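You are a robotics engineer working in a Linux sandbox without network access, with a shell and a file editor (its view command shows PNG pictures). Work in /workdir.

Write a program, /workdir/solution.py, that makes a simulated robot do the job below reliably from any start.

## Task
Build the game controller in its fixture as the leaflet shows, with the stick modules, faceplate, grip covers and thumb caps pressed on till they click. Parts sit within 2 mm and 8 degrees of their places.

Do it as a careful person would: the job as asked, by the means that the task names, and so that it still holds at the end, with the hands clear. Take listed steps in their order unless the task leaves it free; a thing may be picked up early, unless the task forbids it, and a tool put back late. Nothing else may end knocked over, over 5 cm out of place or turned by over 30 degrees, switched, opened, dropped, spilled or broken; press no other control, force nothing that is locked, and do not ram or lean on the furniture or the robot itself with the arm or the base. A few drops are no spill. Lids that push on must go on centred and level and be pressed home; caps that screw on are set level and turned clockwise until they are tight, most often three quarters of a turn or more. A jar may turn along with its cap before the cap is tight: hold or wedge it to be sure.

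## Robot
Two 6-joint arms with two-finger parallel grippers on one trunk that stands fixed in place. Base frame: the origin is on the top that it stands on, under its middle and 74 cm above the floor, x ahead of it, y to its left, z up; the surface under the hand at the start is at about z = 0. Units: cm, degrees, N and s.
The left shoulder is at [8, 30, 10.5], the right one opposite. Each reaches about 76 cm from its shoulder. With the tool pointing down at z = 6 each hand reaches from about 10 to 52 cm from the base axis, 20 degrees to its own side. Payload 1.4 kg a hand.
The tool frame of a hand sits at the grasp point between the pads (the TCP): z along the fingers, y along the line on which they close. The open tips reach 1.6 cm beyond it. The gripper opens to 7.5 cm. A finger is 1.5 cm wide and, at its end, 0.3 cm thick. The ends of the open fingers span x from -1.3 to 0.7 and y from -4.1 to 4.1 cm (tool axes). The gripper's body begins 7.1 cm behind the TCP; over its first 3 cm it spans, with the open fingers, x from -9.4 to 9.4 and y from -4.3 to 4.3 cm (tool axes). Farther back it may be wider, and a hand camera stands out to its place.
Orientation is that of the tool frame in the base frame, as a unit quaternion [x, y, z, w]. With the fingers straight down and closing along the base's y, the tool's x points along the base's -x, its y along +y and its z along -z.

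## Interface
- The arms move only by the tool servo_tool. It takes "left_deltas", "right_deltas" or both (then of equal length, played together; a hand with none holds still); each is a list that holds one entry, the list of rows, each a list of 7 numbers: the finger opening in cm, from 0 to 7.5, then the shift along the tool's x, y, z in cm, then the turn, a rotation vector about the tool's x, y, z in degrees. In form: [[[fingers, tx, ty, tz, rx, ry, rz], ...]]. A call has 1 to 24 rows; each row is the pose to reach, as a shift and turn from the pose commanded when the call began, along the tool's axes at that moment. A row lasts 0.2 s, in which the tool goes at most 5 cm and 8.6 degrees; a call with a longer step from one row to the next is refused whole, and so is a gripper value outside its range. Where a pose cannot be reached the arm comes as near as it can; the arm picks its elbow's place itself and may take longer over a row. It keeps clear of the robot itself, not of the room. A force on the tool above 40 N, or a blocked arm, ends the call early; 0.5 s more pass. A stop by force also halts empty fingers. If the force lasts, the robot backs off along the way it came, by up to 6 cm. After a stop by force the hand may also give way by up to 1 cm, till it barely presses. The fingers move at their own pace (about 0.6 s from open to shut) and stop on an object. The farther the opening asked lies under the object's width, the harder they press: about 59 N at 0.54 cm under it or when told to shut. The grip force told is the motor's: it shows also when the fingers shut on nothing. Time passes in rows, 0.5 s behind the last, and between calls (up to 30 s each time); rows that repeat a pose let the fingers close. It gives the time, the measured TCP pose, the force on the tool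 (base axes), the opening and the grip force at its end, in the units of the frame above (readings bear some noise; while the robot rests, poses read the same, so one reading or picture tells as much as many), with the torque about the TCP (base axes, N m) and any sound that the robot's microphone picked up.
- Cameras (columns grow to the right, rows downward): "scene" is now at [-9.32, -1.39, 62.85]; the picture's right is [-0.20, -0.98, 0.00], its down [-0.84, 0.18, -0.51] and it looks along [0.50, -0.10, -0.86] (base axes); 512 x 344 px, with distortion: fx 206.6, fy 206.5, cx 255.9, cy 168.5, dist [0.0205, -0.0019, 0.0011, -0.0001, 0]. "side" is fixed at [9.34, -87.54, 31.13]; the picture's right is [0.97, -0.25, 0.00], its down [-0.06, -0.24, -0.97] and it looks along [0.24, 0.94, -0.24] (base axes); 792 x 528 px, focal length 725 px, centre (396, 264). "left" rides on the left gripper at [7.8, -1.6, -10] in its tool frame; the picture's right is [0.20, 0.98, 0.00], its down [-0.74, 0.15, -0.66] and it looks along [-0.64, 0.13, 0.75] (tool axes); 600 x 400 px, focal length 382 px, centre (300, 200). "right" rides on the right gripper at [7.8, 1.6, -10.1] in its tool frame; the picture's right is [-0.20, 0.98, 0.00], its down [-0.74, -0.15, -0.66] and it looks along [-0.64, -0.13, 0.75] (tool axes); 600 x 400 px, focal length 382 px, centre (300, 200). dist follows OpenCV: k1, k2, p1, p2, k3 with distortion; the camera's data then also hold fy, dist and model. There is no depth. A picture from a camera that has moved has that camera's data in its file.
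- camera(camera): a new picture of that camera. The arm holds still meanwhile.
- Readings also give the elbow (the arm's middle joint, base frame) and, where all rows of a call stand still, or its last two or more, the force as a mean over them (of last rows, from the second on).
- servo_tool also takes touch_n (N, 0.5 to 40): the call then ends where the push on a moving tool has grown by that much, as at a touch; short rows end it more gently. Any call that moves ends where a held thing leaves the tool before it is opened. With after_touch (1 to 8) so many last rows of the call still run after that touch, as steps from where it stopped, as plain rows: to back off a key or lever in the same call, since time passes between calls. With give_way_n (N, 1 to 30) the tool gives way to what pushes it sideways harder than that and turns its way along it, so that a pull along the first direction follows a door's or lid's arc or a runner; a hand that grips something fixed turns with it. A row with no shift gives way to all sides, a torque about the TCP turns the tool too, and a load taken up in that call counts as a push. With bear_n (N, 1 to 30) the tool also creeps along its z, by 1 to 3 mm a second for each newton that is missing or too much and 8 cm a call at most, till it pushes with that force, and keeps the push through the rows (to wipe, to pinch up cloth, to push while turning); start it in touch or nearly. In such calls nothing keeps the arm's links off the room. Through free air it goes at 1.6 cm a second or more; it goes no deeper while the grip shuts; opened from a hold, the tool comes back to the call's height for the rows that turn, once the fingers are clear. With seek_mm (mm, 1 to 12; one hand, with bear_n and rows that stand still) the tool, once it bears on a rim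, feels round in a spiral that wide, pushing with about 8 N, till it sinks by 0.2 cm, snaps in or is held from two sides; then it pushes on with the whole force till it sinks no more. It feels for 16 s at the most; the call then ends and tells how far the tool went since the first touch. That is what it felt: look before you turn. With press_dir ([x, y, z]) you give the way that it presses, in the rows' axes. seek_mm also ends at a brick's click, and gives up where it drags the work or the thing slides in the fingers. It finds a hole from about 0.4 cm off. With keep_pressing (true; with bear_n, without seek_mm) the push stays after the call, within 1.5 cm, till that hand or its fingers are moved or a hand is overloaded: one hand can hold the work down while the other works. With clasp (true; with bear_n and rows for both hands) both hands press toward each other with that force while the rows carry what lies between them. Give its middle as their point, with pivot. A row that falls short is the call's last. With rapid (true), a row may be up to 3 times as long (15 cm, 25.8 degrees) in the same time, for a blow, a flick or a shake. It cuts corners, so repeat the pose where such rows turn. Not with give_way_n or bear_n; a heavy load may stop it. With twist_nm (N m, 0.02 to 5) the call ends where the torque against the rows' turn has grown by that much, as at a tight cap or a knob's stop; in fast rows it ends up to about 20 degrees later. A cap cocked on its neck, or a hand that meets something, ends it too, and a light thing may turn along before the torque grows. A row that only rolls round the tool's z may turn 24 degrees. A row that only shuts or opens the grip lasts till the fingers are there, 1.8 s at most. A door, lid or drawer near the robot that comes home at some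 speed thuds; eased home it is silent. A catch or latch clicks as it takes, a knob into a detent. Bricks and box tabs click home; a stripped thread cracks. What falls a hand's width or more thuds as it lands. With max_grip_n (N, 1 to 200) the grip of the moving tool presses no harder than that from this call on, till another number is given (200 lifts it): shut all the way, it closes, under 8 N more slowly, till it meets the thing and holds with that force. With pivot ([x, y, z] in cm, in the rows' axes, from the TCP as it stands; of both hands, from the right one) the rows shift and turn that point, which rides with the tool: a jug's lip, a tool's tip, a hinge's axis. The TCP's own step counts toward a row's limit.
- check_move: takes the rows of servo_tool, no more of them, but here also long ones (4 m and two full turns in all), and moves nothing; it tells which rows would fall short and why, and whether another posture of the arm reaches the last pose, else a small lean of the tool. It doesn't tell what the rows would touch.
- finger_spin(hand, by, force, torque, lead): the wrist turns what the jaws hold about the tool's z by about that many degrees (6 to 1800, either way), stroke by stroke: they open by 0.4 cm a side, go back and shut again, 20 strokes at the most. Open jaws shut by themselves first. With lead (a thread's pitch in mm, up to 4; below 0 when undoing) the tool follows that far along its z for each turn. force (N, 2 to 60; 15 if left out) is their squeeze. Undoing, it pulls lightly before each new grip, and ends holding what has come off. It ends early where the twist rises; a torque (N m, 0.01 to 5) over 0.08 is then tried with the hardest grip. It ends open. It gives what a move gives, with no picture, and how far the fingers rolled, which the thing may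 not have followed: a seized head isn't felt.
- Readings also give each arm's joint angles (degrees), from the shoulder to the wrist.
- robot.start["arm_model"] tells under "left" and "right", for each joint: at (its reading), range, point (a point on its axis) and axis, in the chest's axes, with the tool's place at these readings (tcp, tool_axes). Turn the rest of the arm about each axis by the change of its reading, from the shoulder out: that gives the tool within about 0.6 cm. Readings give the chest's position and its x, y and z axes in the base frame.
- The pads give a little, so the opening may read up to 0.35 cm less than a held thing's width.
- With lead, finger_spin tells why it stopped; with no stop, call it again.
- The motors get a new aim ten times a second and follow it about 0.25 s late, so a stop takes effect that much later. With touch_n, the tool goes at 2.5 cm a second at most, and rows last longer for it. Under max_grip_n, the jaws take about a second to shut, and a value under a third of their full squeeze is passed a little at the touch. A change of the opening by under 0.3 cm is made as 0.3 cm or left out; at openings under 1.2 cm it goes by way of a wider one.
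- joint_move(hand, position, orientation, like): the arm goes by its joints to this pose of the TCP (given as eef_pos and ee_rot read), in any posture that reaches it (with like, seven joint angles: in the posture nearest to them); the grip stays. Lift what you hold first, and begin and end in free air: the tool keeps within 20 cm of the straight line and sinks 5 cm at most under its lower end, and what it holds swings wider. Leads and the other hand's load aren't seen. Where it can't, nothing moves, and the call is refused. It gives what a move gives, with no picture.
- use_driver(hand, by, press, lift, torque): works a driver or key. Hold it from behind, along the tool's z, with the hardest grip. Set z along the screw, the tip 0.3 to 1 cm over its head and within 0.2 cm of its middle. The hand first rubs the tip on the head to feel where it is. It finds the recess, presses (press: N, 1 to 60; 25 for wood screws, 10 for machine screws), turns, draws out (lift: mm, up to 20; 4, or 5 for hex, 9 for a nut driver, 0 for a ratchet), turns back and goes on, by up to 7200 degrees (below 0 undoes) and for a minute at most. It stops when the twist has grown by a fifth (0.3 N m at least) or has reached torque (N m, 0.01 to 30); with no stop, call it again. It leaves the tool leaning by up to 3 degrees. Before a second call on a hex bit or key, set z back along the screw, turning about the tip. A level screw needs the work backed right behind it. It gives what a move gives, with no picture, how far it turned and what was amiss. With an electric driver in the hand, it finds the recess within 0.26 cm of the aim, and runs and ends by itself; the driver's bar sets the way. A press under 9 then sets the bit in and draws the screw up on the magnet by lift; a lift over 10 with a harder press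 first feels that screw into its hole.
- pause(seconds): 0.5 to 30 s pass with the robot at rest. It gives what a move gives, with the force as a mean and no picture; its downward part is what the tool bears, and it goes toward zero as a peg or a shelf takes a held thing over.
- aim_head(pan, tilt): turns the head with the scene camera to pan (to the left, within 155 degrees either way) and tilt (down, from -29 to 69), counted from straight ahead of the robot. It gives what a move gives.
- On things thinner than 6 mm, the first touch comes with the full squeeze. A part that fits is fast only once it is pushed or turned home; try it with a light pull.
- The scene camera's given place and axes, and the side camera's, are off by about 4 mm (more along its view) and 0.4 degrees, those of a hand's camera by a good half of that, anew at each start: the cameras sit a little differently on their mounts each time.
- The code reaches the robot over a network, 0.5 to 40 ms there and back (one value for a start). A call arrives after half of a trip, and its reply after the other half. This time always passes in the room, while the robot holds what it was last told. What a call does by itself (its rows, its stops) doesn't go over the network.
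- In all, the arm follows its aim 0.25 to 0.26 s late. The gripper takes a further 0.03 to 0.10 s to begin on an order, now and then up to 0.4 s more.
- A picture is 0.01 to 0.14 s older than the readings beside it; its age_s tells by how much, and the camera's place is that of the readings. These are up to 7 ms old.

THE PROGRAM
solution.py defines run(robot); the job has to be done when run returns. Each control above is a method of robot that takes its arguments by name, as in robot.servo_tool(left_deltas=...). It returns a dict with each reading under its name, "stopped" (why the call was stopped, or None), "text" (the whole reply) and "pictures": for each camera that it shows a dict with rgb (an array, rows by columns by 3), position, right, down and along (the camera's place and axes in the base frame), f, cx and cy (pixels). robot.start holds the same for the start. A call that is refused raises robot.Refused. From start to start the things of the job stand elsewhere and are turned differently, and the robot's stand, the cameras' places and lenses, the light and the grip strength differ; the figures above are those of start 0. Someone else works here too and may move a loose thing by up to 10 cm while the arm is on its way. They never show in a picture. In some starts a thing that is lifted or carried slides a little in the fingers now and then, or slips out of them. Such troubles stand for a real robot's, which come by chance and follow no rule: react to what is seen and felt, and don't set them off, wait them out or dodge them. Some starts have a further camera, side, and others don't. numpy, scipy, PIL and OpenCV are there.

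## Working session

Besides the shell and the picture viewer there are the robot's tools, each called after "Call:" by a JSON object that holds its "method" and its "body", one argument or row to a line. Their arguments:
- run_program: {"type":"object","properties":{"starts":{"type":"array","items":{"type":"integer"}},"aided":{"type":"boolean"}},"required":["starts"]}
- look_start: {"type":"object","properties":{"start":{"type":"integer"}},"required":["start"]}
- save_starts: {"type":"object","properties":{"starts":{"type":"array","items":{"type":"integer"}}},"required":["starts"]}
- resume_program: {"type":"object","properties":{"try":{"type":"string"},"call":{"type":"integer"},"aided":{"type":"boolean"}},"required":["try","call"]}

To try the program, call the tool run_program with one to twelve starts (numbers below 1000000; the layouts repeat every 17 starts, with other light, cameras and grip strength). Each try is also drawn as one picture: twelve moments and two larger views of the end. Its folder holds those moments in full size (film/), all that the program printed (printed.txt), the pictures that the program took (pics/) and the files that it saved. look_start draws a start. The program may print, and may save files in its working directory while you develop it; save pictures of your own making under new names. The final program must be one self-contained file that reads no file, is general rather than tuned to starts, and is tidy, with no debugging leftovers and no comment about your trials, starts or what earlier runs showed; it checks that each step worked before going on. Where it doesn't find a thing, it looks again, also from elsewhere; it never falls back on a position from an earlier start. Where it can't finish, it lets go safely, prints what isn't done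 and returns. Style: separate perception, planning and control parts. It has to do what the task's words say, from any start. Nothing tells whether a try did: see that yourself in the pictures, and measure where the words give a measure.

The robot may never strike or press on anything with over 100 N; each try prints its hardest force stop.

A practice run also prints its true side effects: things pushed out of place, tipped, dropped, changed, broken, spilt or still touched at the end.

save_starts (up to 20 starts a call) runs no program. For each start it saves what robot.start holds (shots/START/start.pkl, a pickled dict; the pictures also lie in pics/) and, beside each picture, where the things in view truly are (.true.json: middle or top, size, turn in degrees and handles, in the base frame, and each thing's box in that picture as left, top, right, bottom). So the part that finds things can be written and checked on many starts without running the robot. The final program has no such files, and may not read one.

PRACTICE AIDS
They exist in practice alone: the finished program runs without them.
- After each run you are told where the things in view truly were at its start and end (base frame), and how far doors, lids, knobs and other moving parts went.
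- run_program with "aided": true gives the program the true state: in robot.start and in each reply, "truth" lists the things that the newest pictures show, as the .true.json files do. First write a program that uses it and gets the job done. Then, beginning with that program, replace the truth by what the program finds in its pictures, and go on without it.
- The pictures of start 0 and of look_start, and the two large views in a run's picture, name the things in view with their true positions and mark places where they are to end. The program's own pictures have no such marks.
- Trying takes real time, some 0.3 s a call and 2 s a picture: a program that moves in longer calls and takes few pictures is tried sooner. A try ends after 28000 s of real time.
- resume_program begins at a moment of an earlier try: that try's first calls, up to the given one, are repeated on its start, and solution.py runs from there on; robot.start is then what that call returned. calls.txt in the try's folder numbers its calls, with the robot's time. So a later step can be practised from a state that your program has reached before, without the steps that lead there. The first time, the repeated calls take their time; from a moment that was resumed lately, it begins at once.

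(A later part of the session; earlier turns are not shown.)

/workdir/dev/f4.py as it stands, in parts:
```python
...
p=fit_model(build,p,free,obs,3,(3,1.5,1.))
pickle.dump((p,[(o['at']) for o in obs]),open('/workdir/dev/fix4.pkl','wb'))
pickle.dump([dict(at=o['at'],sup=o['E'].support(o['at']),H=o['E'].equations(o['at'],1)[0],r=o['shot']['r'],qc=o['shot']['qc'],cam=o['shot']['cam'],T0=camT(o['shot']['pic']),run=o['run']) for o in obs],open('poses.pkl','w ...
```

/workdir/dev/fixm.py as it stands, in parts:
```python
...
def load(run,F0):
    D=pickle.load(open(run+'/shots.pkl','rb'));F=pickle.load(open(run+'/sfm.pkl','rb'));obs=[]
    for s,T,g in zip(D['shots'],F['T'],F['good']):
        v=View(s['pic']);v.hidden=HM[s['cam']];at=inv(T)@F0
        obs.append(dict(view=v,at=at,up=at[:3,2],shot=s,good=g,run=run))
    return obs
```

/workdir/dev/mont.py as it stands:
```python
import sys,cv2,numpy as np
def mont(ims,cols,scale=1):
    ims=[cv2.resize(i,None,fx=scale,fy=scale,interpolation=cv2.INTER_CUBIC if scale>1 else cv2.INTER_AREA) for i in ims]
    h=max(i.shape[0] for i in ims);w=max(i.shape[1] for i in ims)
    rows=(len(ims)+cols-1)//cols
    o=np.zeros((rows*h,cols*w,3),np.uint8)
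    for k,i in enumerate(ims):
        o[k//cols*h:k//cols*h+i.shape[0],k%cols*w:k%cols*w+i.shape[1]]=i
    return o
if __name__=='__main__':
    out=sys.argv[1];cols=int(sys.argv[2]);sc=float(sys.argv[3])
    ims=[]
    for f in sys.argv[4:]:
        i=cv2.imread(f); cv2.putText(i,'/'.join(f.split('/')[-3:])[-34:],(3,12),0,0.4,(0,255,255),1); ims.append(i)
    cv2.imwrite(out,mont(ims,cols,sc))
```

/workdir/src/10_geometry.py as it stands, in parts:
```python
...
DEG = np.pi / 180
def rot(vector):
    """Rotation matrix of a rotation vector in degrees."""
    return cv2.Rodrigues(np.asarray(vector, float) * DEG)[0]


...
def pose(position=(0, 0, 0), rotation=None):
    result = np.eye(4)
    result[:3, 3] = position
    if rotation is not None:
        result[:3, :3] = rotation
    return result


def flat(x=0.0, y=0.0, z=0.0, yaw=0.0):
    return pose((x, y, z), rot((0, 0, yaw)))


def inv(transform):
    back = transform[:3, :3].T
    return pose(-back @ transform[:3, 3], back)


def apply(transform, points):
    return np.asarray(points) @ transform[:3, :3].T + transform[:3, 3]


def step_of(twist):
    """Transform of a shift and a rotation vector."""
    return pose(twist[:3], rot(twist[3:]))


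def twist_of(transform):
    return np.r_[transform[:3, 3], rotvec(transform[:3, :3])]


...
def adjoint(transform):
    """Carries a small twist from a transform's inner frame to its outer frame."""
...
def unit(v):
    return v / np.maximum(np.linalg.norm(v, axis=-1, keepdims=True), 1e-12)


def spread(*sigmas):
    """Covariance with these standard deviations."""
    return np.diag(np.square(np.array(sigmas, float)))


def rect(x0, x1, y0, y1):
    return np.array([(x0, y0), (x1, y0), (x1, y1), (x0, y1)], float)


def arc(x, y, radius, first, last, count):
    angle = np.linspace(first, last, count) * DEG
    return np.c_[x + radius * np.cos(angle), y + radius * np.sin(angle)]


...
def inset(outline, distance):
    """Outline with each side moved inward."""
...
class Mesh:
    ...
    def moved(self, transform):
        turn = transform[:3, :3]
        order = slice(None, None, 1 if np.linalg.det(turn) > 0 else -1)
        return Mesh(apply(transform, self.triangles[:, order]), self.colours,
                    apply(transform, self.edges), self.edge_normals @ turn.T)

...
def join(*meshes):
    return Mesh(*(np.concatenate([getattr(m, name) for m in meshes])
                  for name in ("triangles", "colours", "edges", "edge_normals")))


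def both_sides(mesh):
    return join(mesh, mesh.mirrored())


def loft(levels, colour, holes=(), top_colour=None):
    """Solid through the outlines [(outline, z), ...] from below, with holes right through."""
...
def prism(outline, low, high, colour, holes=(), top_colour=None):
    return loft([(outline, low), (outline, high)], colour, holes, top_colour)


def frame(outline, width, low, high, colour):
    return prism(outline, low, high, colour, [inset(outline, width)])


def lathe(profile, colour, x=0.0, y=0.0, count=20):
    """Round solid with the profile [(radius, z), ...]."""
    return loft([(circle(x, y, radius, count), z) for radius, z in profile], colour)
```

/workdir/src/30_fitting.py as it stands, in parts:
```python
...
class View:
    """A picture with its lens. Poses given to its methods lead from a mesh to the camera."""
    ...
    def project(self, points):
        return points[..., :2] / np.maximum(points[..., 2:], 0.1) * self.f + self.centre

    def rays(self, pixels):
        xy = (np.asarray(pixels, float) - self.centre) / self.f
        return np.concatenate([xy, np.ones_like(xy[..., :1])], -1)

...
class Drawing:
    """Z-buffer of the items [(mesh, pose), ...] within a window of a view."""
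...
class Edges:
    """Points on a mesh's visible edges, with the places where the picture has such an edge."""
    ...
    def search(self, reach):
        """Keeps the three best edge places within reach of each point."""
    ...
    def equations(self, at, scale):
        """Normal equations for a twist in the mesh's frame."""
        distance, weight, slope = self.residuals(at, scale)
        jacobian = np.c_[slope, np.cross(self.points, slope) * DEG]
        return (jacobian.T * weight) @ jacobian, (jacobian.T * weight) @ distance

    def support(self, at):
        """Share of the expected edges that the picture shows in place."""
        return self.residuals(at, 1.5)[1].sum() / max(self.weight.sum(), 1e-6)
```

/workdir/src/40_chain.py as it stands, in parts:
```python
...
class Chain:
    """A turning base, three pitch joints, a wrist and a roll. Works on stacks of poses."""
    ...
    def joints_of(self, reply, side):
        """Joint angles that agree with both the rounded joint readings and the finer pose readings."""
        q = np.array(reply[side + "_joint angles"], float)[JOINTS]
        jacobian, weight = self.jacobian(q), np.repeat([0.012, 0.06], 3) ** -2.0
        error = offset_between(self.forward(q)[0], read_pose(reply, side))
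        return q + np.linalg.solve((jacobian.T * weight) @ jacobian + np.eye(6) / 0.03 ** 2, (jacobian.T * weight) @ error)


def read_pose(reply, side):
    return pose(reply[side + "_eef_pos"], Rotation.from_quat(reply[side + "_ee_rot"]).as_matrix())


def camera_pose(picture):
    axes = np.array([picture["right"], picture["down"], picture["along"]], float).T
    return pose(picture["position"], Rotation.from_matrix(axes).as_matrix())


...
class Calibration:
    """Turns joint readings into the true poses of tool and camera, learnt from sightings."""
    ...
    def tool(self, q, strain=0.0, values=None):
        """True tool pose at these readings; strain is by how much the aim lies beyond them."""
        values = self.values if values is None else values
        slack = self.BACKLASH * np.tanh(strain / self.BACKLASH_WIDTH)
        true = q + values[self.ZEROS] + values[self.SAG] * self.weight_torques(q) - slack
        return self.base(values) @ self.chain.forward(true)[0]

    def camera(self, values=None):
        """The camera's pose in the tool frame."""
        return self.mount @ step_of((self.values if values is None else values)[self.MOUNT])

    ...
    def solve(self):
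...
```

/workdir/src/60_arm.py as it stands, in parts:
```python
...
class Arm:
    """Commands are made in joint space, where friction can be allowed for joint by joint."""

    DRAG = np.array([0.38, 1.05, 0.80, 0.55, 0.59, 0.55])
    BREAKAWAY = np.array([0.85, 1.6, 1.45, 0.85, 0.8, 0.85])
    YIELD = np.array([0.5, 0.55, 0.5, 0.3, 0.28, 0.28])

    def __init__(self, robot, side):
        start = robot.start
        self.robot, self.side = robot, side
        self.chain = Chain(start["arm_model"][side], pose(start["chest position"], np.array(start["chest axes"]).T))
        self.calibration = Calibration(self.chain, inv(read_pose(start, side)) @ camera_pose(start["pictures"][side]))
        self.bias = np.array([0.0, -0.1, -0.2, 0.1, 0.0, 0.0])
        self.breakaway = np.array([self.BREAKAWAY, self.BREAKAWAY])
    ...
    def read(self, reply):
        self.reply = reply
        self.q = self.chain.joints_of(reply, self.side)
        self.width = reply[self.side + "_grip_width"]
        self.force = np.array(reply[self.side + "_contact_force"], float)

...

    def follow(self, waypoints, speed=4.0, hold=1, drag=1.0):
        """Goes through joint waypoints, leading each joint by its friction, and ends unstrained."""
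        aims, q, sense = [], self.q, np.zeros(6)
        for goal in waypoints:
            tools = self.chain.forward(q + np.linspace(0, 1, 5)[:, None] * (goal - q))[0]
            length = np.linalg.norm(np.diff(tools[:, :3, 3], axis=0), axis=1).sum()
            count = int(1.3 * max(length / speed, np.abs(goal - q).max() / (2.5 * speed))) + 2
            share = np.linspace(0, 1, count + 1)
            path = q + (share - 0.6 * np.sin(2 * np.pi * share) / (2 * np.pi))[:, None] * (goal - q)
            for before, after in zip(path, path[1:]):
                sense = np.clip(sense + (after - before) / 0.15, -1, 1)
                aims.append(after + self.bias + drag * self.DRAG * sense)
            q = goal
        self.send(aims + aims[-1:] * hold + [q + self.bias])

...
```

View /workdir/dev/v/a.png

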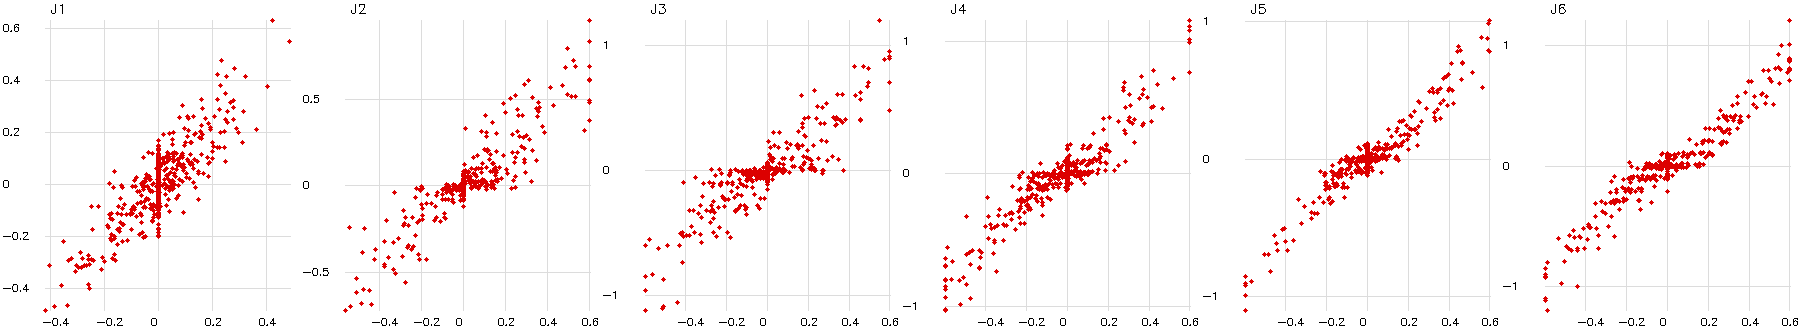

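```bash
cd /workdir && python3 - <<'EOF'
import pickle
p,_=pickle.load(open('dev/fix4.pkl','rb'));print({k:round(v*.99,3) for k,v in p.items()})
s=open('src/60_arm.py').read()
s=s.replace("DRAG = np.array([0.38, 1.05, 0.80, 0.55, 0.59, 0.55])","DRAG = np.array([0.52, 1.17, 0.92, 0.67, 0.72, 0.66])")
s=s.replace("BREAKAWAY = np.array([0.85, 1.6, 1.45, 0.85, 0.8, 0.85])","BREAKAWAY = np.array([0.85, 1.85, 1.45, 0.9, 0.9, 0.8])")
s=s.replace("YIELD = np.array([0.5, 0.55, 0.5, 0.3, 0.28, 0.28])","YIELD = np.array([0.55, 0.7, 0.75, 0.52, 0.5, 0.5])")
s=s.replace("speed=4.0, hold=1, drag=1.0","speed=4.0, hold=2").replace("drag * self.DRAG","self.DRAG")
open('src/60_arm.py','w').write(s)
EOF
```

```text
{'py': np.float64(9.961), 'pz': np.float64(0.99), 'sx0': -0.941, 'sx1': np.float64(4.754), 'sy': 7.821, 'sr': np.float64(2.466), 'wall': np.float64(0.244), 'rim': np.float64(2.515), 'floor': np.float64(1.324), 'n0': np.float64(3.155), 'n1': np.float64(4.847), 'nz': np.float64(1.802), 'l0': np.float64(3.004), 'l1': np.float64(5.003), 'lx': np.float64(4.105), 'bx0': np.float64(-0.348), 'bx1': np.float64(3.041), 'by': np.float64(2.497), 'bw': np.float64(0.15), 'bz': np.float64(1.806), 'pinx': np.float64(3.164), 'piny': np.float64(3.202), 'pinR': np.float64(0.393), 'pinr': np.float64(0.191), 'pinz': np.float64(2.234), 'pint': np.float64(3.358), 'kx0': np.float64(-0.348), 'kx1': np.float64(0.044), 'ky0': np.float64(5.112), 'ky1': np.float64(6.101), 'kz': np.float64(2.324), 'fx0': np.float64(-2.018), 'fx1': np.float64(-1.007), 'fy': np.float64(2.974), 'fz': np.float64(1.872), 'rx0': 4.811, 'rx1': np.float64(5.825), 'ry': np.float64(2.173), 'ex0': np.float64(-0.714), 'ex1': np.float64(1.236), 'ey0': np.float64(7.972), 'ey1': np.float64(8.984), 'g0': np.float64(4.408), 'g1': np.float64(7.898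), 'gx': np.float64(-1.07), 'gcx': np.float64(-3.452), 'gcy': np.float64(6.617), 'gr': np.float64(1.374), 'ga0': -79.2, 'ga1': -265.32, 'gw': np.float64(0.259), 'lw': np.float64(0.175), 'lz': np.float64(2.812), 'gf': np.float64(2.036), 'cx0': np.float64(-3.164), 'cx1': np.float64(-1.445), 'cy0': np.float64(5.541), 'cy1': np.float64(7.471), 'cw': np.float64(0.129), 'cz': np.float64(2.466), 'scx': 5.544, 'scy': 8.91, 'scr': 0.346, 'ch': np.float64(0.354), 'chz': np.float64(0.438), 'bch': np.float64(0.244), 'q0x': np.float64(-3.927), 'q0y': np.float64(5.294), 'q1x': np.float64(-4.55), 'q1y': np.float64(5.749), 'q3x': np.float64(-4.836), 'q3y': np.float64(6.463), 'q4x': np.float64(-4.7), 'q4y': np.float64(7.22), 'q5x': np.float64(-4.184), 'q5y': np.float64(7.79), 'q6x': np.float64(-3.448), 'q6y': np.float64(8.003), 'px0': np.float64(-6.109), 'px1': np.float64(6.778), 'pb': 0.0}
```

```bash
cd /workdir && cat > src/20_models.py <<'EOF'
# =====================================================================================
# The things: shapes of the fingers, the fixture and the parts
# The fixture's frame lies on the table, x toward the shoulder buttons and y to the left.
# =====================================================================================

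TABLE = np.array([95.0, 125.0, 125.0])
STEEL, BLOCK, SHELL, FINGER = (150, 146, 140), (55, 100, 150), (62, 62, 62), (45, 45, 45)
TIP = 1.56


def finger_mesh():
    """The finger on the tool's +y side, shut."""
    sections = [(-7.6, -9.3, 0.61, 0.45, 2.55), (-5.2, -7.64, 0.61, 0.33, 2.43), (-3.3, -4.88, 0.6, 0.215, 1.64),
                (-1.19, -3.0, 0.594, 0.085, 0.758), (0.86, -1.15, 0.565, -0.01, 0.41), (TIP, -0.51, 0.55, 0.01, 0.28)]
    return loft([(rect(back, front, inner, outer), z) for z, back, front, inner, outer in sections], FINGER)


ONE_FINGER = finger_mesh()


def fingers(opening):
    return both_sides(ONE_FINGER.moved(flat(y=opening / 2)))


def body_outline(front, back, half_width, radius):
    corner = arc(back - radius, half_width - radius, radius, 0, 90, 7)
    return np.vstack([corner, [(front, half_width), (front, -half_width)], corner[::-1] * (1, -1)])


def grip_outline():
    root = -1.070
    return np.array([(root, 7.898), (root, 4.408), (-3.927, 5.294), (-4.550, 5.749), (-4.836, 6.463),
                     (-4.700, 7.220), (-4.184, 7.790), (-3.448, 8.003)])


def fixture_mesh():
    deck, floor, rim, blocks = 0.990, 1.324, 2.515, 1.872
    front, back, half, radius, wall = -0.941, 4.754, 7.821, 2.466, 0.244
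    notch_in, notch_out, pin_x, pin_y, seat, grip_floor, lip = 3.155, 4.847, 3.164, 3.202, 2.234, 2.036, 0.259
    plate = prism(rect(-6.109, 6.778, *both(9.961)), 0, deck, TABLE, top_colour=STEEL)
    upper = plate.edges[:, :, 2].min(1) > 0.5
    plate.edges, plate.edge_normals = plate.edges[upper], plate.edge_normals[upper]
    outer, inner = (body_outline(front + d, back - d, half - d, radius - d) for d in (0, wall))
    walls = np.vstack([[(back, notch_out)], outer, [(back, -notch_out), (back - wall, -notch_out)],
                       inner[::-1], [(back - wall, notch_out)]])
    grip, hollow = grip_outline(), lip + 0.175
    side = join(prism(rect(-0.714, 1.236, 7.972, 8.984), deck, blocks, BLOCK),
                prism(rect(4.105, back, 3.004, 5.003), floor, 1.802, SHELL),
                post(0.393, floor, seat, SHELL, pin_x, pin_y), post(0.191, seat, 3.358, SHELL, pin_x, pin_y),
                prism(rect(-0.348, 0.044, 5.112, 6.101), floor, 2.324, SHELL),
                loft([(inset(grip, 0.354), deck), (grip, 1.428), (grip, rim)], SHELL, [inset(grip, hollow)]),
                frame(inset(grip, lip), hollow - lip, rim, 2.812, SHELL),
                prism(inset(grip, lip + 0.1), deck, grip_floor, (52, 52, 52)),
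                frame(rect(-3.164, -1.445, 5.541, 7.471), 0.129, grip_floor, 2.466, SHELL),
                prism(rect(-1.12, -0.89, 4.55, 7.77), deck, rim, SHELL))
    return join(plate, both_sides(side), prism(walls, floor, rim, SHELL),
                prism(rect(-2.018, -1.007, *both(2.974)), deck, blocks, BLOCK),
                prism(rect(4.811, 5.825, *both(2.173)), deck, blocks, BLOCK),
                prism(rect(back - wall, back, *both(notch_in)), floor, rim, SHELL),
                loft([(inner, deck), (outer, floor)], SHELL, top_colour=(52, 52, 52)),
                frame(rect(-0.348, 3.041, *both(2.497)), 0.150, floor, 1.806, SHELL))


FIXTURE = fixture_mesh()
EOF
cat >> src/10_geometry.py <<'EOF'


def post(radius, low, high, colour, x=0.0, y=0.0):
    return lathe([(radius, low), (radius, high)], colour, x, y, 12 if radius < 0.45 else 24)


def both(half):
    return -half, half
EOF
cat >> src/30_fitting.py <<'EOF'


class Fit:
    """The pose of a mesh in a camera's frame that best lays its edges on the picture's."""

    ROUGH = ((12, 6, 3), (6, 3, 2), (3, 1.5, 1))
    FINE = ((6, 3, 2), (3, 1.5, 1))
    PIXEL_NOISE = 0.8

    def __init__(self, view, mesh, expected, covariance, up, others=(), carried=(), ground=TABLE, stages=FINE, at=None):
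        """Others stand still in the camera's frame; carried meshes move along but aren't fitted."""
        self.at = expected if at is None else at
        prior, self.information, self.support = np.linalg.inv(covariance), np.zeros((6, 6)), 0.0
        spacing = 4.0 if len(mesh.edges) > 600 else 2.0
        for reach, first, last in stages:
            self.edges = Edges(view, mesh, self.at, [*others, *((m, self.at) for m in carried)], up, ground, spacing)
            if len(self.edges.edge) < 8:
                break
            self.edges.search(reach)
            for scale in np.geomspace(first, last, 4):
                matrix, vector = (term * spacing / 4 / self.PIXEL_NOISE ** 2 for term in self.edges.equations(self.at, scale))
                away = twist_of(inv(expected) @ self.at)
                self.at = self.at @ step_of(-np.linalg.solve(matrix + prior, vector + prior @ away))
            self.information, self.support = matrix, self.edges.support(self.at)
        self.covariance = np.linalg.inv(self.information + prior)
        self.length = self.edges.weight.sum() * spacing


def aimed(view, at, shift):
    """The pose after turning the camera so that the mesh moves by these pixels."""
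    old = unit(at[:3, 3])
    new = unit(view.rays(view.project(at[:3, 3]) + shift))
    return pose(rotation=rot(np.cross(old, new) / DEG)) @ at


def peaks(score, count, apart):
    """Columns and rows of the highest separate peaks."""
    score, found = score.copy(), []
    for _ in range(count):
        row, column = np.unravel_index(score.argmax(), score.shape)
        found.append((column, row))
        score[max(row - apart, 0):row + apart + 1, max(column - apart, 0):column + apart + 1] = -np.inf
    return np.array(found)


def likely_shifts(view, mesh, at, up, reach, count, scale=3):
    """Pixel shifts at which a drawing of the mesh looks most like the picture."""
    drawing = Drawing(view, [(mesh, at)], (0, 0, view.width, view.height), up)
    drawn = drawing.face > 0
    painted = np.where(drawn[..., None], (drawing.paints * drawing.shades[:, None])[drawing.face], TABLE)
    seen = np.ones(drawn.shape) if view.hidden is None else ~view.hidden

    def small(image):
        return cv2.resize(image.astype(np.float32), None, fx=1 / scale, fy=1 / scale, interpolation=cv2.INTER_AREA)

    def features(image, mask):
        light = np.log(image + 10)
        feature = np.dstack([light.mean(2), 1.5 * (light[..., 2] - light[..., 0])])
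        weight = mask[..., None]
        local = cv2.GaussianBlur(feature * weight, (0, 0), 8) / (cv2.GaussianBlur(mask, (0, 0), 8)[..., None] + 1e-3)
        return np.clip(feature - local, -0.5, 0.5) * weight

    margin = reach // scale
    picture = cv2.copyMakeBorder(features(small(view.smooth), small(seen)), *[margin] * 4, cv2.BORDER_CONSTANT)
    pattern = features(small(painted), small(cv2.dilate(drawn.astype(np.uint8), np.ones((15, 15)))))
    return (peaks(cv2.matchTemplate(picture, pattern, cv2.TM_CCORR), count, 3) - margin) * scale
EOF
cat > src/45_eyes.py <<'EOF'
# =====================================================================================
# Perception, part 3: what the cameras tell about the hand and the fixture
# =====================================================================================

CAMERA_DOUBT = spread(0.08, 0.08, 0.08, 0.15, 0.15, 0.15)
BODY_ROW = 350


def grown(mask, pixels):
    disc = cv2.getStructuringElement(cv2.MORPH_ELLIPSE, (2 * pixels + 1,) * 2)
    return cv2.dilate(mask.astype(np.uint8), disc) > 0


class HandView(View):
    """A hand camera's picture, with the arm's state and the fingers masked out."""

    def __init__(self, picture, calibration, q, strain, width):
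        super().__init__(picture)
        self.calibration, self.q, self.strain = calibration, q, strain
        self.fingers = fingers(width if width > 0.05 else -0.22)
        self.place()
        self.covered = Drawing(self, [(self.fingers, inv(self.mount))], (0, 0, self.width, self.height), self.up).face > 0
        self.covered[BODY_ROW:] = True
        self.hidden = grown(self.covered, 4)

    def place(self):
        self.mount = self.calibration.camera()
        self.set_camera(self.calibration.tool(self.q, self.strain) @ self.mount)

    def set_camera(self, camera):
        self.camera, self.tool, self.up = camera, camera @ inv(self.mount), camera[2, :3]


def measure_mount(views):
    """The camera's pose in the tool frame, from the fingers' outlines at several openings."""
    expected = inv(views[0].mount)
    prior = np.linalg.inv(adjoint(inv(expected)) @ spread(0.3, 0.3, 0.3, 0.03, 0.03, 0.03) @ adjoint(inv(expected)).T)
    at = expected
    for view in views:
        view.hidden = np.zeros_like(view.covered)
        view.hidden[290:] = True
    for reach, first, last in ((24, 16, 8), (12, 8, 4), (6, 3, 2), (3, 1.5, 1)):
        edges = [Edges(view, view.fingers, at, [], view.up, np.full(3, 130.0)) for view in views]
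        for edge in edges:
            edge.search(reach)
        for scale in np.geomspace(first, last, 5):
            matrix, vector = map(sum, zip(*(edge.equations(at, scale) for edge in edges)))
            at = at @ step_of(-np.linalg.solve(matrix + prior, vector + prior @ twist_of(inv(expected) @ at)))
    return inv(at), np.mean([edge.support(at) for edge in edges])


def scene_pixels(picture, points):
    """Where the head camera shows these points."""
    local = apply(inv(camera_pose(picture)), points.reshape(-1, 3))
    lens = np.array([[picture["f"], 0, picture["cx"] - 0.5], [0, picture.get("fy", picture["f"]), picture["cy"] - 0.5], [0, 0, 1]])
    pixels = cv2.projectPoints(local, np.zeros(3), np.zeros(3), lens, np.array(picture.get("dist", np.zeros(5)), float))[0]
    return pixels.reshape(points.shape[:-1] + (2,)).astype(np.float32)


def spot_fixture(picture):
    """Rough pose of the fixture in the head camera's picture, and how well it matches."""
    cell, half = 0.5, 26
    x, y = np.mgrid[0:65:cell, -60:60:cell]
    above = cv2.remap(picture["rgb"], scene_pixels(picture, np.dstack([x, y, np.full_like(x, 1.8)])), None, cv2.INTER_LINEAR)
    view = View({"rgb": np.zeros((8 * half, 8 * half, 3)), "f": 2000 / cell, "cx": 4 * half, "cy": 4 * half})
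    overhead = pose((0, 0, 500), np.array([[0, 1, 0], [1, 0, 0], [0, 0, -1]]))

    def features(image):
        light = np.log(image.astype(np.float32) + 10)
        return np.dstack([light.mean(2), 2 * (light[..., 2] - light[..., 0])])

    best = (-1.0, None)
    for yaw in range(-180, 180, 5):
        drawing = Drawing(view, [(FIXTURE, overhead @ flat(yaw=yaw))], (0, 0, 8 * half, 8 * half), overhead[:3, 2])
        painted = np.where(drawing.face[..., None] > 0, drawing.paints[drawing.face], TABLE)
        pattern = cv2.resize(painted, None, fx=0.25, fy=0.25, interpolation=cv2.INTER_AREA)
        _, score, _, (column, row) = cv2.minMaxLoc(cv2.matchTemplate(features(above), features(pattern), cv2.TM_CCOEFF_NORMED))
        if score > best[0]:
            best = (score, flat(x[row, 0] + (half - 0.5) * cell, y[0, column] + (half - 0.5) * cell, 0, yaw))
    return best[1], best[0]


def search_fixture(view, fixture):
    """Fit of the bare fixture to a picture whose camera pose is known only roughly."""
    expected = inv(view.camera) @ fixture
    fits = [Fit(view, FIXTURE, aimed(view, expected, shift), spread(2, 2, 2, 6, 6, 6), view.up, stages=((20, 12, 6),) + Fit.ROUGH)
            for shift in likely_shifts(view, FIXTURE, expected, view.up, 120, 3)]
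    best = max(fits, key=lambda fit: fit.support)
    return Fit(view, FIXTURE, best.at, spread(2, 2, 2, 6, 6, 6), view.up, stages=Fit.ROUGH)
EOF
cd dev && cat > t3.py <<'EOF'
from core import *
for s in range(17):
    st=pickle.load(open(f'../shots/{s}/start.pkl','rb'));t=time.time();F,sc=spot_fixture(st['pictures']['scene']);print(s,twist_of(F)[[0,1,5]],round(sc,2),round(time.time()-t,2))
for run,y in(('006_start0',-6),('006_start9',4),('006_start6',4)):
    D=pickle.load(open(f'../runs/{run}/shots.pkl','rb'));st=D['start']
    for h in('left','right'):
        C=Chain(st['arm_model'][h],pose(st['chest position']));S=[s for s in D['shots'] if s['cam']==h][::4]
        cal=Calibration(C,inv(read_pose(S[0]['r'],h))@camera_pose(S[0]['pic']));V=[HandView(s['pic'],cal,C.joints_of(s['r'],h),np.zeros(6),7.5) for s in S]
        for v in V: v.hidden=grown(v.covered,14)
        t=time.time();print(run,h,np.round([search_fixture(v,flat(31,y)).support for v in V],2),round((time.time()-t)/len(V),2))
for run in('007_start0','007_start9'):
    D=pickle.load(open(f'../runs/{run}/shots.pkl','rb'));st=D['start']
    for h in('left','right'):
        C=Chain(st['arm_model'][h],pose(st['chest position']));S=[s for s in D['shots'] if s['cam']==h and s['tag']=='finger']
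        cal=Calibration(C,inv(read_pose(S[0]['r'],h))@camera_pose(S[0]['pic']));V=[HandView(s['pic'],cal,C.joints_of(s['r'],h),np.zeros(6),s['r'][h+'_grip_width']) for s in S]
        for sel in([0,2,4],[1,3,5],[0,3,5,7]):
            m,sup=measure_mount([V[i] for i in sel]);print(h,twist_of(inv(cal.mount)@m),sup)
EOF
python3 t3.py
```

```text
0 [31.75 -6.25  0.  ] 0.69 0.36
1 [ 31.25 -16.25   0.  ] 0.67 0.32
2 [ 30.25 -15.75   0.  ] 0.66 0.32
3 [30.75 13.75  0.  ] 0.63 0.31
4 [31.75 14.25  0.  ] 0.72 0.31
5 [ 31.25 -15.75   0.  ] 0.65 0.32
6 [31.25  3.25  0.  ] 0.71 0.32
7 [ 31.75 -16.75   0.  ] 0.63 0.31
8 [27.25  8.75  0.  ] 0.67 0.31
9 [31.25  4.25  0.  ] 0.64 0.32
10 [30.75 -6.25  0.  ] 0.64 0.31
11 [31.25  4.25  0.  ] 0.75 0.31
12 [31.25 -6.75  0.  ] 0.74 0.32
13 [31.25  4.25  0.  ] 0.72 0.31
14 [31.75 -5.75  0.  ] 0.66 0.31
15 [32.25 23.75  0.  ] 0.64 0.32
16 [ 32.25 -11.25   0.  ] 0.66 0.3
006_start0 left [0.74 0.78 0.72 0.71 0.76 0.76 0.79 0.84 0.78 0.81] 0.15
006_start0 right [0.86 0.84 0.82 0.88 0.84 0.87 0.83 0.8  0.82 0.78] 0.16
006_start9 left [0.86 0.79 0.8  0.82 0.81 0.75 0.79 0.84 0.77 0.71] 0.15
006_start9 right [0.67 0.7  0.72 0.67 0.76 0.69 0.78 0.72 0.75 0.66] 0.16
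006_start6 left [0.85 0.83 0.78 0.78 0.78 0.87 0.85 0.8  0.82 0.81] 0.16
006_start6 right [0.79 0.74 0.78 0.79 0.8  0.87 0.82 0.78 0.82 0.78] 0.16
left [ 0.389 -0.153 -0.223  0.033 -0.027 -0.06 ] 0.9374334635782408
left [ 0.391 -0.152 -0.247  0.029 -0.034 -0.047] 0.9435161436617432
left [ 0.39  -0.153 -0.234  0.039 -0.032 -0.07 ] 0.9550592768947013
right [ 0.01  -0.244  0.096 -0.024 -0.005 -0.042] 0.9310022257308481
right [ 0.011 -0.243  0.07  -0.023 -0.011 -0.038] 0.9245275568992929
right [ 0.011 -0.248  0.094 -0.032 -0.009 -0.05 ] 0.9314039843035373
left [-0.072  0.015 -0.202 -0.027  0.054  0.061] 0.8891994856288764
left [-0.079  0.017 -0.264 -0.024  0.073  0.05 ] 0.8737053632819248
left [-0.081  0.003 -0.182 -0.036  0.098  0.063] 0.8809020345763701
right [ 0.347  0.084  0.324 -0.004  0.015 -0.046] 0.7426753795200085
right [ 0.357  0.088  0.275 -0.006 -0.021 -0.03 ] 0.7771269131766144
right [ 0.358  0.08   0.331 -0.01  -0.028 -0.033] 0.7696419114847428
```

```bash
cd /workdir && ls && wc -l src/* dev/*.py dev/exp/*.py && cat src/10_geometry.py src/20_models.py
```

```text
dev
pics
runs
shots
solution.py
src
start0
   223 src/10_geometry.py
    64 src/20_models.py
   257 src/30_fitting.py
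   168 src/40_chain.py
    89 src/45_eyes.py
    83 src/60_arm.py
    26 dev/a6.py
    15 dev/a6b.py
    12 dev/a7.py
    20 dev/a8.py
    15 dev/a9.py
    31 dev/cal1.py
    41 dev/cal2.py
    15 dev/cal3.py
    20 dev/core.py
    25 dev/crop.py
    20 dev/f2.py
    26 dev/f3.py
    11 dev/f4.py
    42 dev/fixm.py
    11 dev/g1.py
    38 dev/g2.py
    17 dev/g3.py
     8 dev/g4.py
    37 dev/g5.py
    42 dev/g6.py
    34 dev/g7.py
    16 dev/k1.py
    10 dev/k2.py
    12 dev/lay.py
    89 dev/modelfit.py
    15 dev/mont.py
    37 dev/ortho.py
    15 dev/pc.py
    19 dev/plot.py
     7 dev/rot.py
    80 dev/sfm.py
    13 dev/t1.py
    11 dev/t2.py
    17 dev/t3.py
   149 dev/xlib.py
    14 dev/exp/e1.py
    23 dev/exp/e2.py
    25 dev/exp/e3.py
    43 dev/exp/e4.py
    29 dev/exp/e5.py
    20 dev/exp/e6.py
    22 dev/exp/e7.py
    13 dev/exp/e8.py
    13 dev/exp/e9.py
  2082 total
import re

import cv2
import numpy as np
from scipy.optimize import least_squares
from scipy.spatial import Delaunay
from scipy.spatial.transform import Rotation

# =====================================================================================
# Geometry: rigid transforms and meshes (cm; degrees unless a name says otherwise)
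# =====================================================================================

DEG = np.pi / 180


def rot(vector):
    """Rotation matrix of a rotation vector in degrees."""
    return cv2.Rodrigues(np.asarray(vector, float) * DEG)[0]


def rotvec(matrix):
    return Rotation.from_matrix(matrix).as_rotvec() / DEG


def pose(position=(0, 0, 0), rotation=None):
    result = np.eye(4)
    result[:3, 3] = position
    if rotation is not None:
        result[:3, :3] = rotation
    return result


def flat(x=0.0, y=0.0, z=0.0, yaw=0.0):
    return pose((x, y, z), rot((0, 0, yaw)))


def inv(transform):
    back = transform[:3, :3].T
    return pose(-back @ transform[:3, 3], back)


def apply(transform, points):
    return np.asarray(points) @ transform[:3, :3].T + transform[:3, 3]


def step_of(twist):
    """Transform of a shift and a rotation vector."""
    return pose(twist[:3], rot(twist[3:]))


def twist_of(transform):
    return np.r_[transform[:3, 3], rotvec(transform[:3, :3])]


def skew(v):
    return np.array([[0, -v[2], v[1]], [v[2], 0, -v[0]], [-v[1], v[0], 0]])


def adjoint(transform):
    """Carries a small twist from a transform's inner frame to its outer frame."""
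    turn = transform[:3, :3]
    result = np.zeros((6, 6))
    result[:3, :3] = result[3:, 3:] = turn
    result[:3, 3:] = skew(transform[:3, 3]) @ turn * DEG
    return result


def yaw_of(transform):
    m = transform
    return np.arctan2(m[1, 0] - m[0, 1], m[0, 0] + m[1, 1]) / DEG


def tilt_of(transform):
    return np.arccos(np.clip(transform[2, 2], -1, 1)) / DEG


def wrap(angle, period=360.0):
    return (angle + period / 2) % period - period / 2


def unit(v):
    return v / np.maximum(np.linalg.norm(v, axis=-1, keepdims=True), 1e-12)


def spread(*sigmas):
    """Covariance with these standard deviations."""
    return np.diag(np.square(np.array(sigmas, float)))


def rect(x0, x1, y0, y1):
    return np.array([(x0, y0), (x1, y0), (x1, y1), (x0, y1)], float)


def arc(x, y, radius, first, last, count):
    angle = np.linspace(first, last, count) * DEG
    return np.c_[x + radius * np.cos(angle), y + radius * np.sin(angle)]


def circle(x, y, radius, count=20):
    return arc(x, y, radius, 0, 360, count + 1)[:-1]


def counterclockwise(outline):
    outline = np.asarray(outline, float)
    x, y = outline[:, 0], outline[:, 1]
    return outline if x @ np.roll(y, -1) > y @ np.roll(x, -1) else outline[::-1]


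def inset(outline, distance):
    """Outline with each side moved inward."""
    outline = counterclockwise(outline)
    side = unit(np.roll(outline, -1, 0) - outline)
    after = np.c_[-side[:, 1], side[:, 0]]
    before = np.roll(after, 1, 0)
    return outline + distance * (before + after) / (1 + (before * after).sum(1))[:, None]


def inside(outline, points):
    a, b = outline[None], np.roll(outline, -1, 0)[None]
    x, y = points[:, :1], points[:, 1:2]
    straddles = (a[..., 1] > y) != (b[..., 1] > y)
    along = (y - a[..., 1]) / np.where(straddles, b[..., 1] - a[..., 1], 1)
    return (straddles & (x < a[..., 0] + along * (b[..., 0] - a[..., 0]))).sum(1) % 2 == 1


def triangles_of(loops):
    """Counterclockwise triangles (n, 3, 2) that fill the first loop without the others."""
    if len(loops) == 1 and cv2.isContourConvex(loops[0].astype(np.float32)):
        loop = loops[0]
        return np.array([loop[[0, k, k + 1]] for k in range(1, len(loop) - 1)])
    loops = list(loops)
    for _ in range(8):
        points = np.vstack(loops)
        corners = Delaunay(points).simplices
        have = {frozenset(pair) for t in corners for pair in (t[:2], t[1:], t[::2])}
        first, complete = 0, True
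        for k, loop in enumerate(loops):
            n = len(loop)
            missing = [i for i in range(n) if {first + i, first + (i + 1) % n} not in have]
            middles = (loop + np.roll(loop, -1, 0))[missing] / 2
            loops[k] = np.insert(loop, np.array(missing, int) + 1, middles, 0)
            first, complete = first + n, complete and not missing
        if complete:
            break
    triangles = points[corners]
    within = sum(inside(loop, triangles.mean(1)) for loop in loops) % 2 == 1
    return np.array([counterclockwise(t) for t in triangles[within]])


class Mesh:
    """Coloured triangles, and the edges between faces with the normals on both sides."""

    def __init__(self, triangles, colours, edges, edge_normals):
        self.triangles, self.colours = triangles, colours
        self.edges, self.edge_normals = edges, edge_normals
        self.normals = unit(np.cross(triangles[:, 1] - triangles[:, 0], triangles[:, 2] - triangles[:, 0]))
        self.points = triangles.reshape(-1, 3)

    def moved(self, transform):
        turn = transform[:3, :3]
        order = slice(None, None, 1 if np.linalg.det(turn) > 0 else -1)
        return Mesh(apply(transform, self.triangles[:, order]), self.colours,
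                    apply(transform, self.edges), self.edge_normals @ turn.T)

    def mirrored(self):
        return self.moved(np.diag([1.0, -1.0, 1.0, 1.0]))


def join(*meshes):
    return Mesh(*(np.concatenate([getattr(m, name) for m in meshes])
                  for name in ("triangles", "colours", "edges", "edge_normals")))


def both_sides(mesh):
    return join(mesh, mesh.mirrored())


def loft(levels, colour, holes=(), top_colour=None):
    """Solid through the outlines [(outline, z), ...] from below, with holes right through."""
    low, high = levels[0][1], levels[-1][1]
    outer = [(counterclockwise(outline), z) for outline, z in levels]
    holes = [counterclockwise(hole)[::-1] for hole in holes]
    triangles, edges, normals = [], [], []
    for wall in [outer] + [[(hole, low), (hole, high)] for hole in holes]:
        rings = np.array([np.c_[outline, np.full(len(outline), z)] for outline, z in wall])
        ahead = np.roll(rings, -1, 1)
        a, b, c, d = rings[:-1], ahead[:-1], ahead[1:], rings[1:]
        facing = unit(np.cross(c - a, d - b))
        up = np.broadcast_to([0.0, 0.0, 1.0], rings[:1].shape)
        stack = np.concatenate([-up, facing, up])
        triangles += [np.stack([a, b, c], 2), np.stack([a, c, d], 2)]
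        edges += [np.stack([rings, ahead], 2), np.stack([a, d], 2)]
        normals += [np.stack([stack[:-1], stack[1:]], 2), np.stack([np.roll(facing, 1, 1), facing], 2)]
    for (outline, z), order in ((outer[0], -1), (outer[-1], 1)):
        cap = triangles_of([outline] + holes)[:, ::order]
        triangles.append(np.concatenate([cap, np.full(cap.shape[:2] + (1,), z)], 2))
    triangles = np.concatenate([t.reshape(-1, 3, 3) for t in triangles])
    colours = np.tile(np.array(colour, float), (len(triangles), 1))
    if top_colour is not None:
        colours[-len(cap):] = top_colour
    return Mesh(triangles, colours, np.concatenate([e.reshape(-1, 2, 3) for e in edges]),
                np.concatenate([n.reshape(-1, 2, 3) for n in normals]))


def prism(outline, low, high, colour, holes=(), top_colour=None):
    return loft([(outline, low), (outline, high)], colour, holes, top_colour)


def frame(outline, width, low, high, colour):
    return prism(outline, low, high, colour, [inset(outline, width)])


def lathe(profile, colour, x=0.0, y=0.0, count=20):
    """Round solid with the profile [(radius, z), ...]."""
    return loft([(circle(x, y, radius, count), z) for radius, z in profile], colour)


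def post(radius, low, high, colour, x=0.0, y=0.0):
    return lathe([(radius, low), (radius, high)], colour, x, y, 12 if radius < 0.45 else 24)


def both(half):
    return -half, half
# =====================================================================================
# The things: shapes of the fingers, the fixture and the parts
# The fixture's frame lies on the table, x toward the shoulder buttons and y to the left.
# =====================================================================================

TABLE = np.array([95.0, 125.0, 125.0])
STEEL, BLOCK, SHELL, FINGER = (150, 146, 140), (55, 100, 150), (62, 62, 62), (45, 45, 45)
TIP = 1.56


def finger_mesh():
    """The finger on the tool's +y side, shut."""
    sections = [(-7.6, -9.3, 0.61, 0.45, 2.55), (-5.2, -7.64, 0.61, 0.33, 2.43), (-3.3, -4.88, 0.6, 0.215, 1.64),
                (-1.19, -3.0, 0.594, 0.085, 0.758), (0.86, -1.15, 0.565, -0.01, 0.41), (TIP, -0.51, 0.55, 0.01, 0.28)]
    return loft([(rect(back, front, inner, outer), z) for z, back, front, inner, outer in sections], FINGER)


ONE_FINGER = finger_mesh()


def fingers(opening):
    return both_sides(ONE_FINGER.moved(flat(y=opening / 2)))


def body_outline(front, back, half_width, radius):
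    corner = arc(back - radius, half_width - radius, radius, 0, 90, 7)
    return np.vstack([corner, [(front, half_width), (front, -half_width)], corner[::-1] * (1, -1)])


def grip_outline():
    root = -1.070
    return np.array([(root, 7.898), (root, 4.408), (-3.927, 5.294), (-4.550, 5.749), (-4.836, 6.463),
                     (-4.700, 7.220), (-4.184, 7.790), (-3.448, 8.003)])


def fixture_mesh():
    deck, floor, rim, blocks = 0.990, 1.324, 2.515, 1.872
    front, back, half, radius, wall = -0.941, 4.754, 7.821, 2.466, 0.244
    notch_in, notch_out, pin_x, pin_y, seat, grip_floor, lip = 3.155, 4.847, 3.164, 3.202, 2.234, 2.036, 0.259
    plate = prism(rect(-6.109, 6.778, *both(9.961)), 0, deck, TABLE, top_colour=STEEL)
    upper = plate.edges[:, :, 2].min(1) > 0.5
    plate.edges, plate.edge_normals = plate.edges[upper], plate.edge_normals[upper]
    outer, inner = (body_outline(front + d, back - d, half - d, radius - d) for d in (0, wall))
    walls = np.vstack([[(back, notch_out)], outer, [(back, -notch_out), (back - wall, -notch_out)],
                       inner[::-1], [(back - wall, notch_out)]])
    grip, hollow = grip_outline(), lip + 0.175
    side = join(prism(rect(-0.714, 1.236, 7.972, 8.984), deck, blocks, BLOCK),
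                prism(rect(4.105, back, 3.004, 5.003), floor, 1.802, SHELL),
                post(0.393, floor, seat, SHELL, pin_x, pin_y), post(0.191, seat, 3.358, SHELL, pin_x, pin_y),
                prism(rect(-0.348, 0.044, 5.112, 6.101), floor, 2.324, SHELL),
                loft([(inset(grip, 0.354), deck), (grip, 1.428), (grip, rim)], SHELL, [inset(grip, hollow)]),
                frame(inset(grip, lip), hollow - lip, rim, 2.812, SHELL),
                prism(inset(grip, lip + 0.1), deck, grip_floor, (52, 52, 52)),
                frame(rect(-3.164, -1.445, 5.541, 7.471), 0.129, grip_floor, 2.466, SHELL),
                prism(rect(-1.12, -0.89, 4.55, 7.77), deck, rim, SHELL))
    return join(plate, both_sides(side), prism(walls, floor, rim, SHELL),
                prism(rect(-2.018, -1.007, *both(2.974)), deck, blocks, BLOCK),
                prism(rect(4.811, 5.825, *both(2.173)), deck, blocks, BLOCK),
                prism(rect(back - wall, back, *both(notch_in)), floor, rim, SHELL),
                loft([(inner, deck), (outer, floor)], SHELL, top_colour=(52, 52, 52)),
                frame(rect(-0.348, 3.041, *both(2.497)), 0.150, floor, 1.806, SHELL))


FIXTURE = fixture_mesh()
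```

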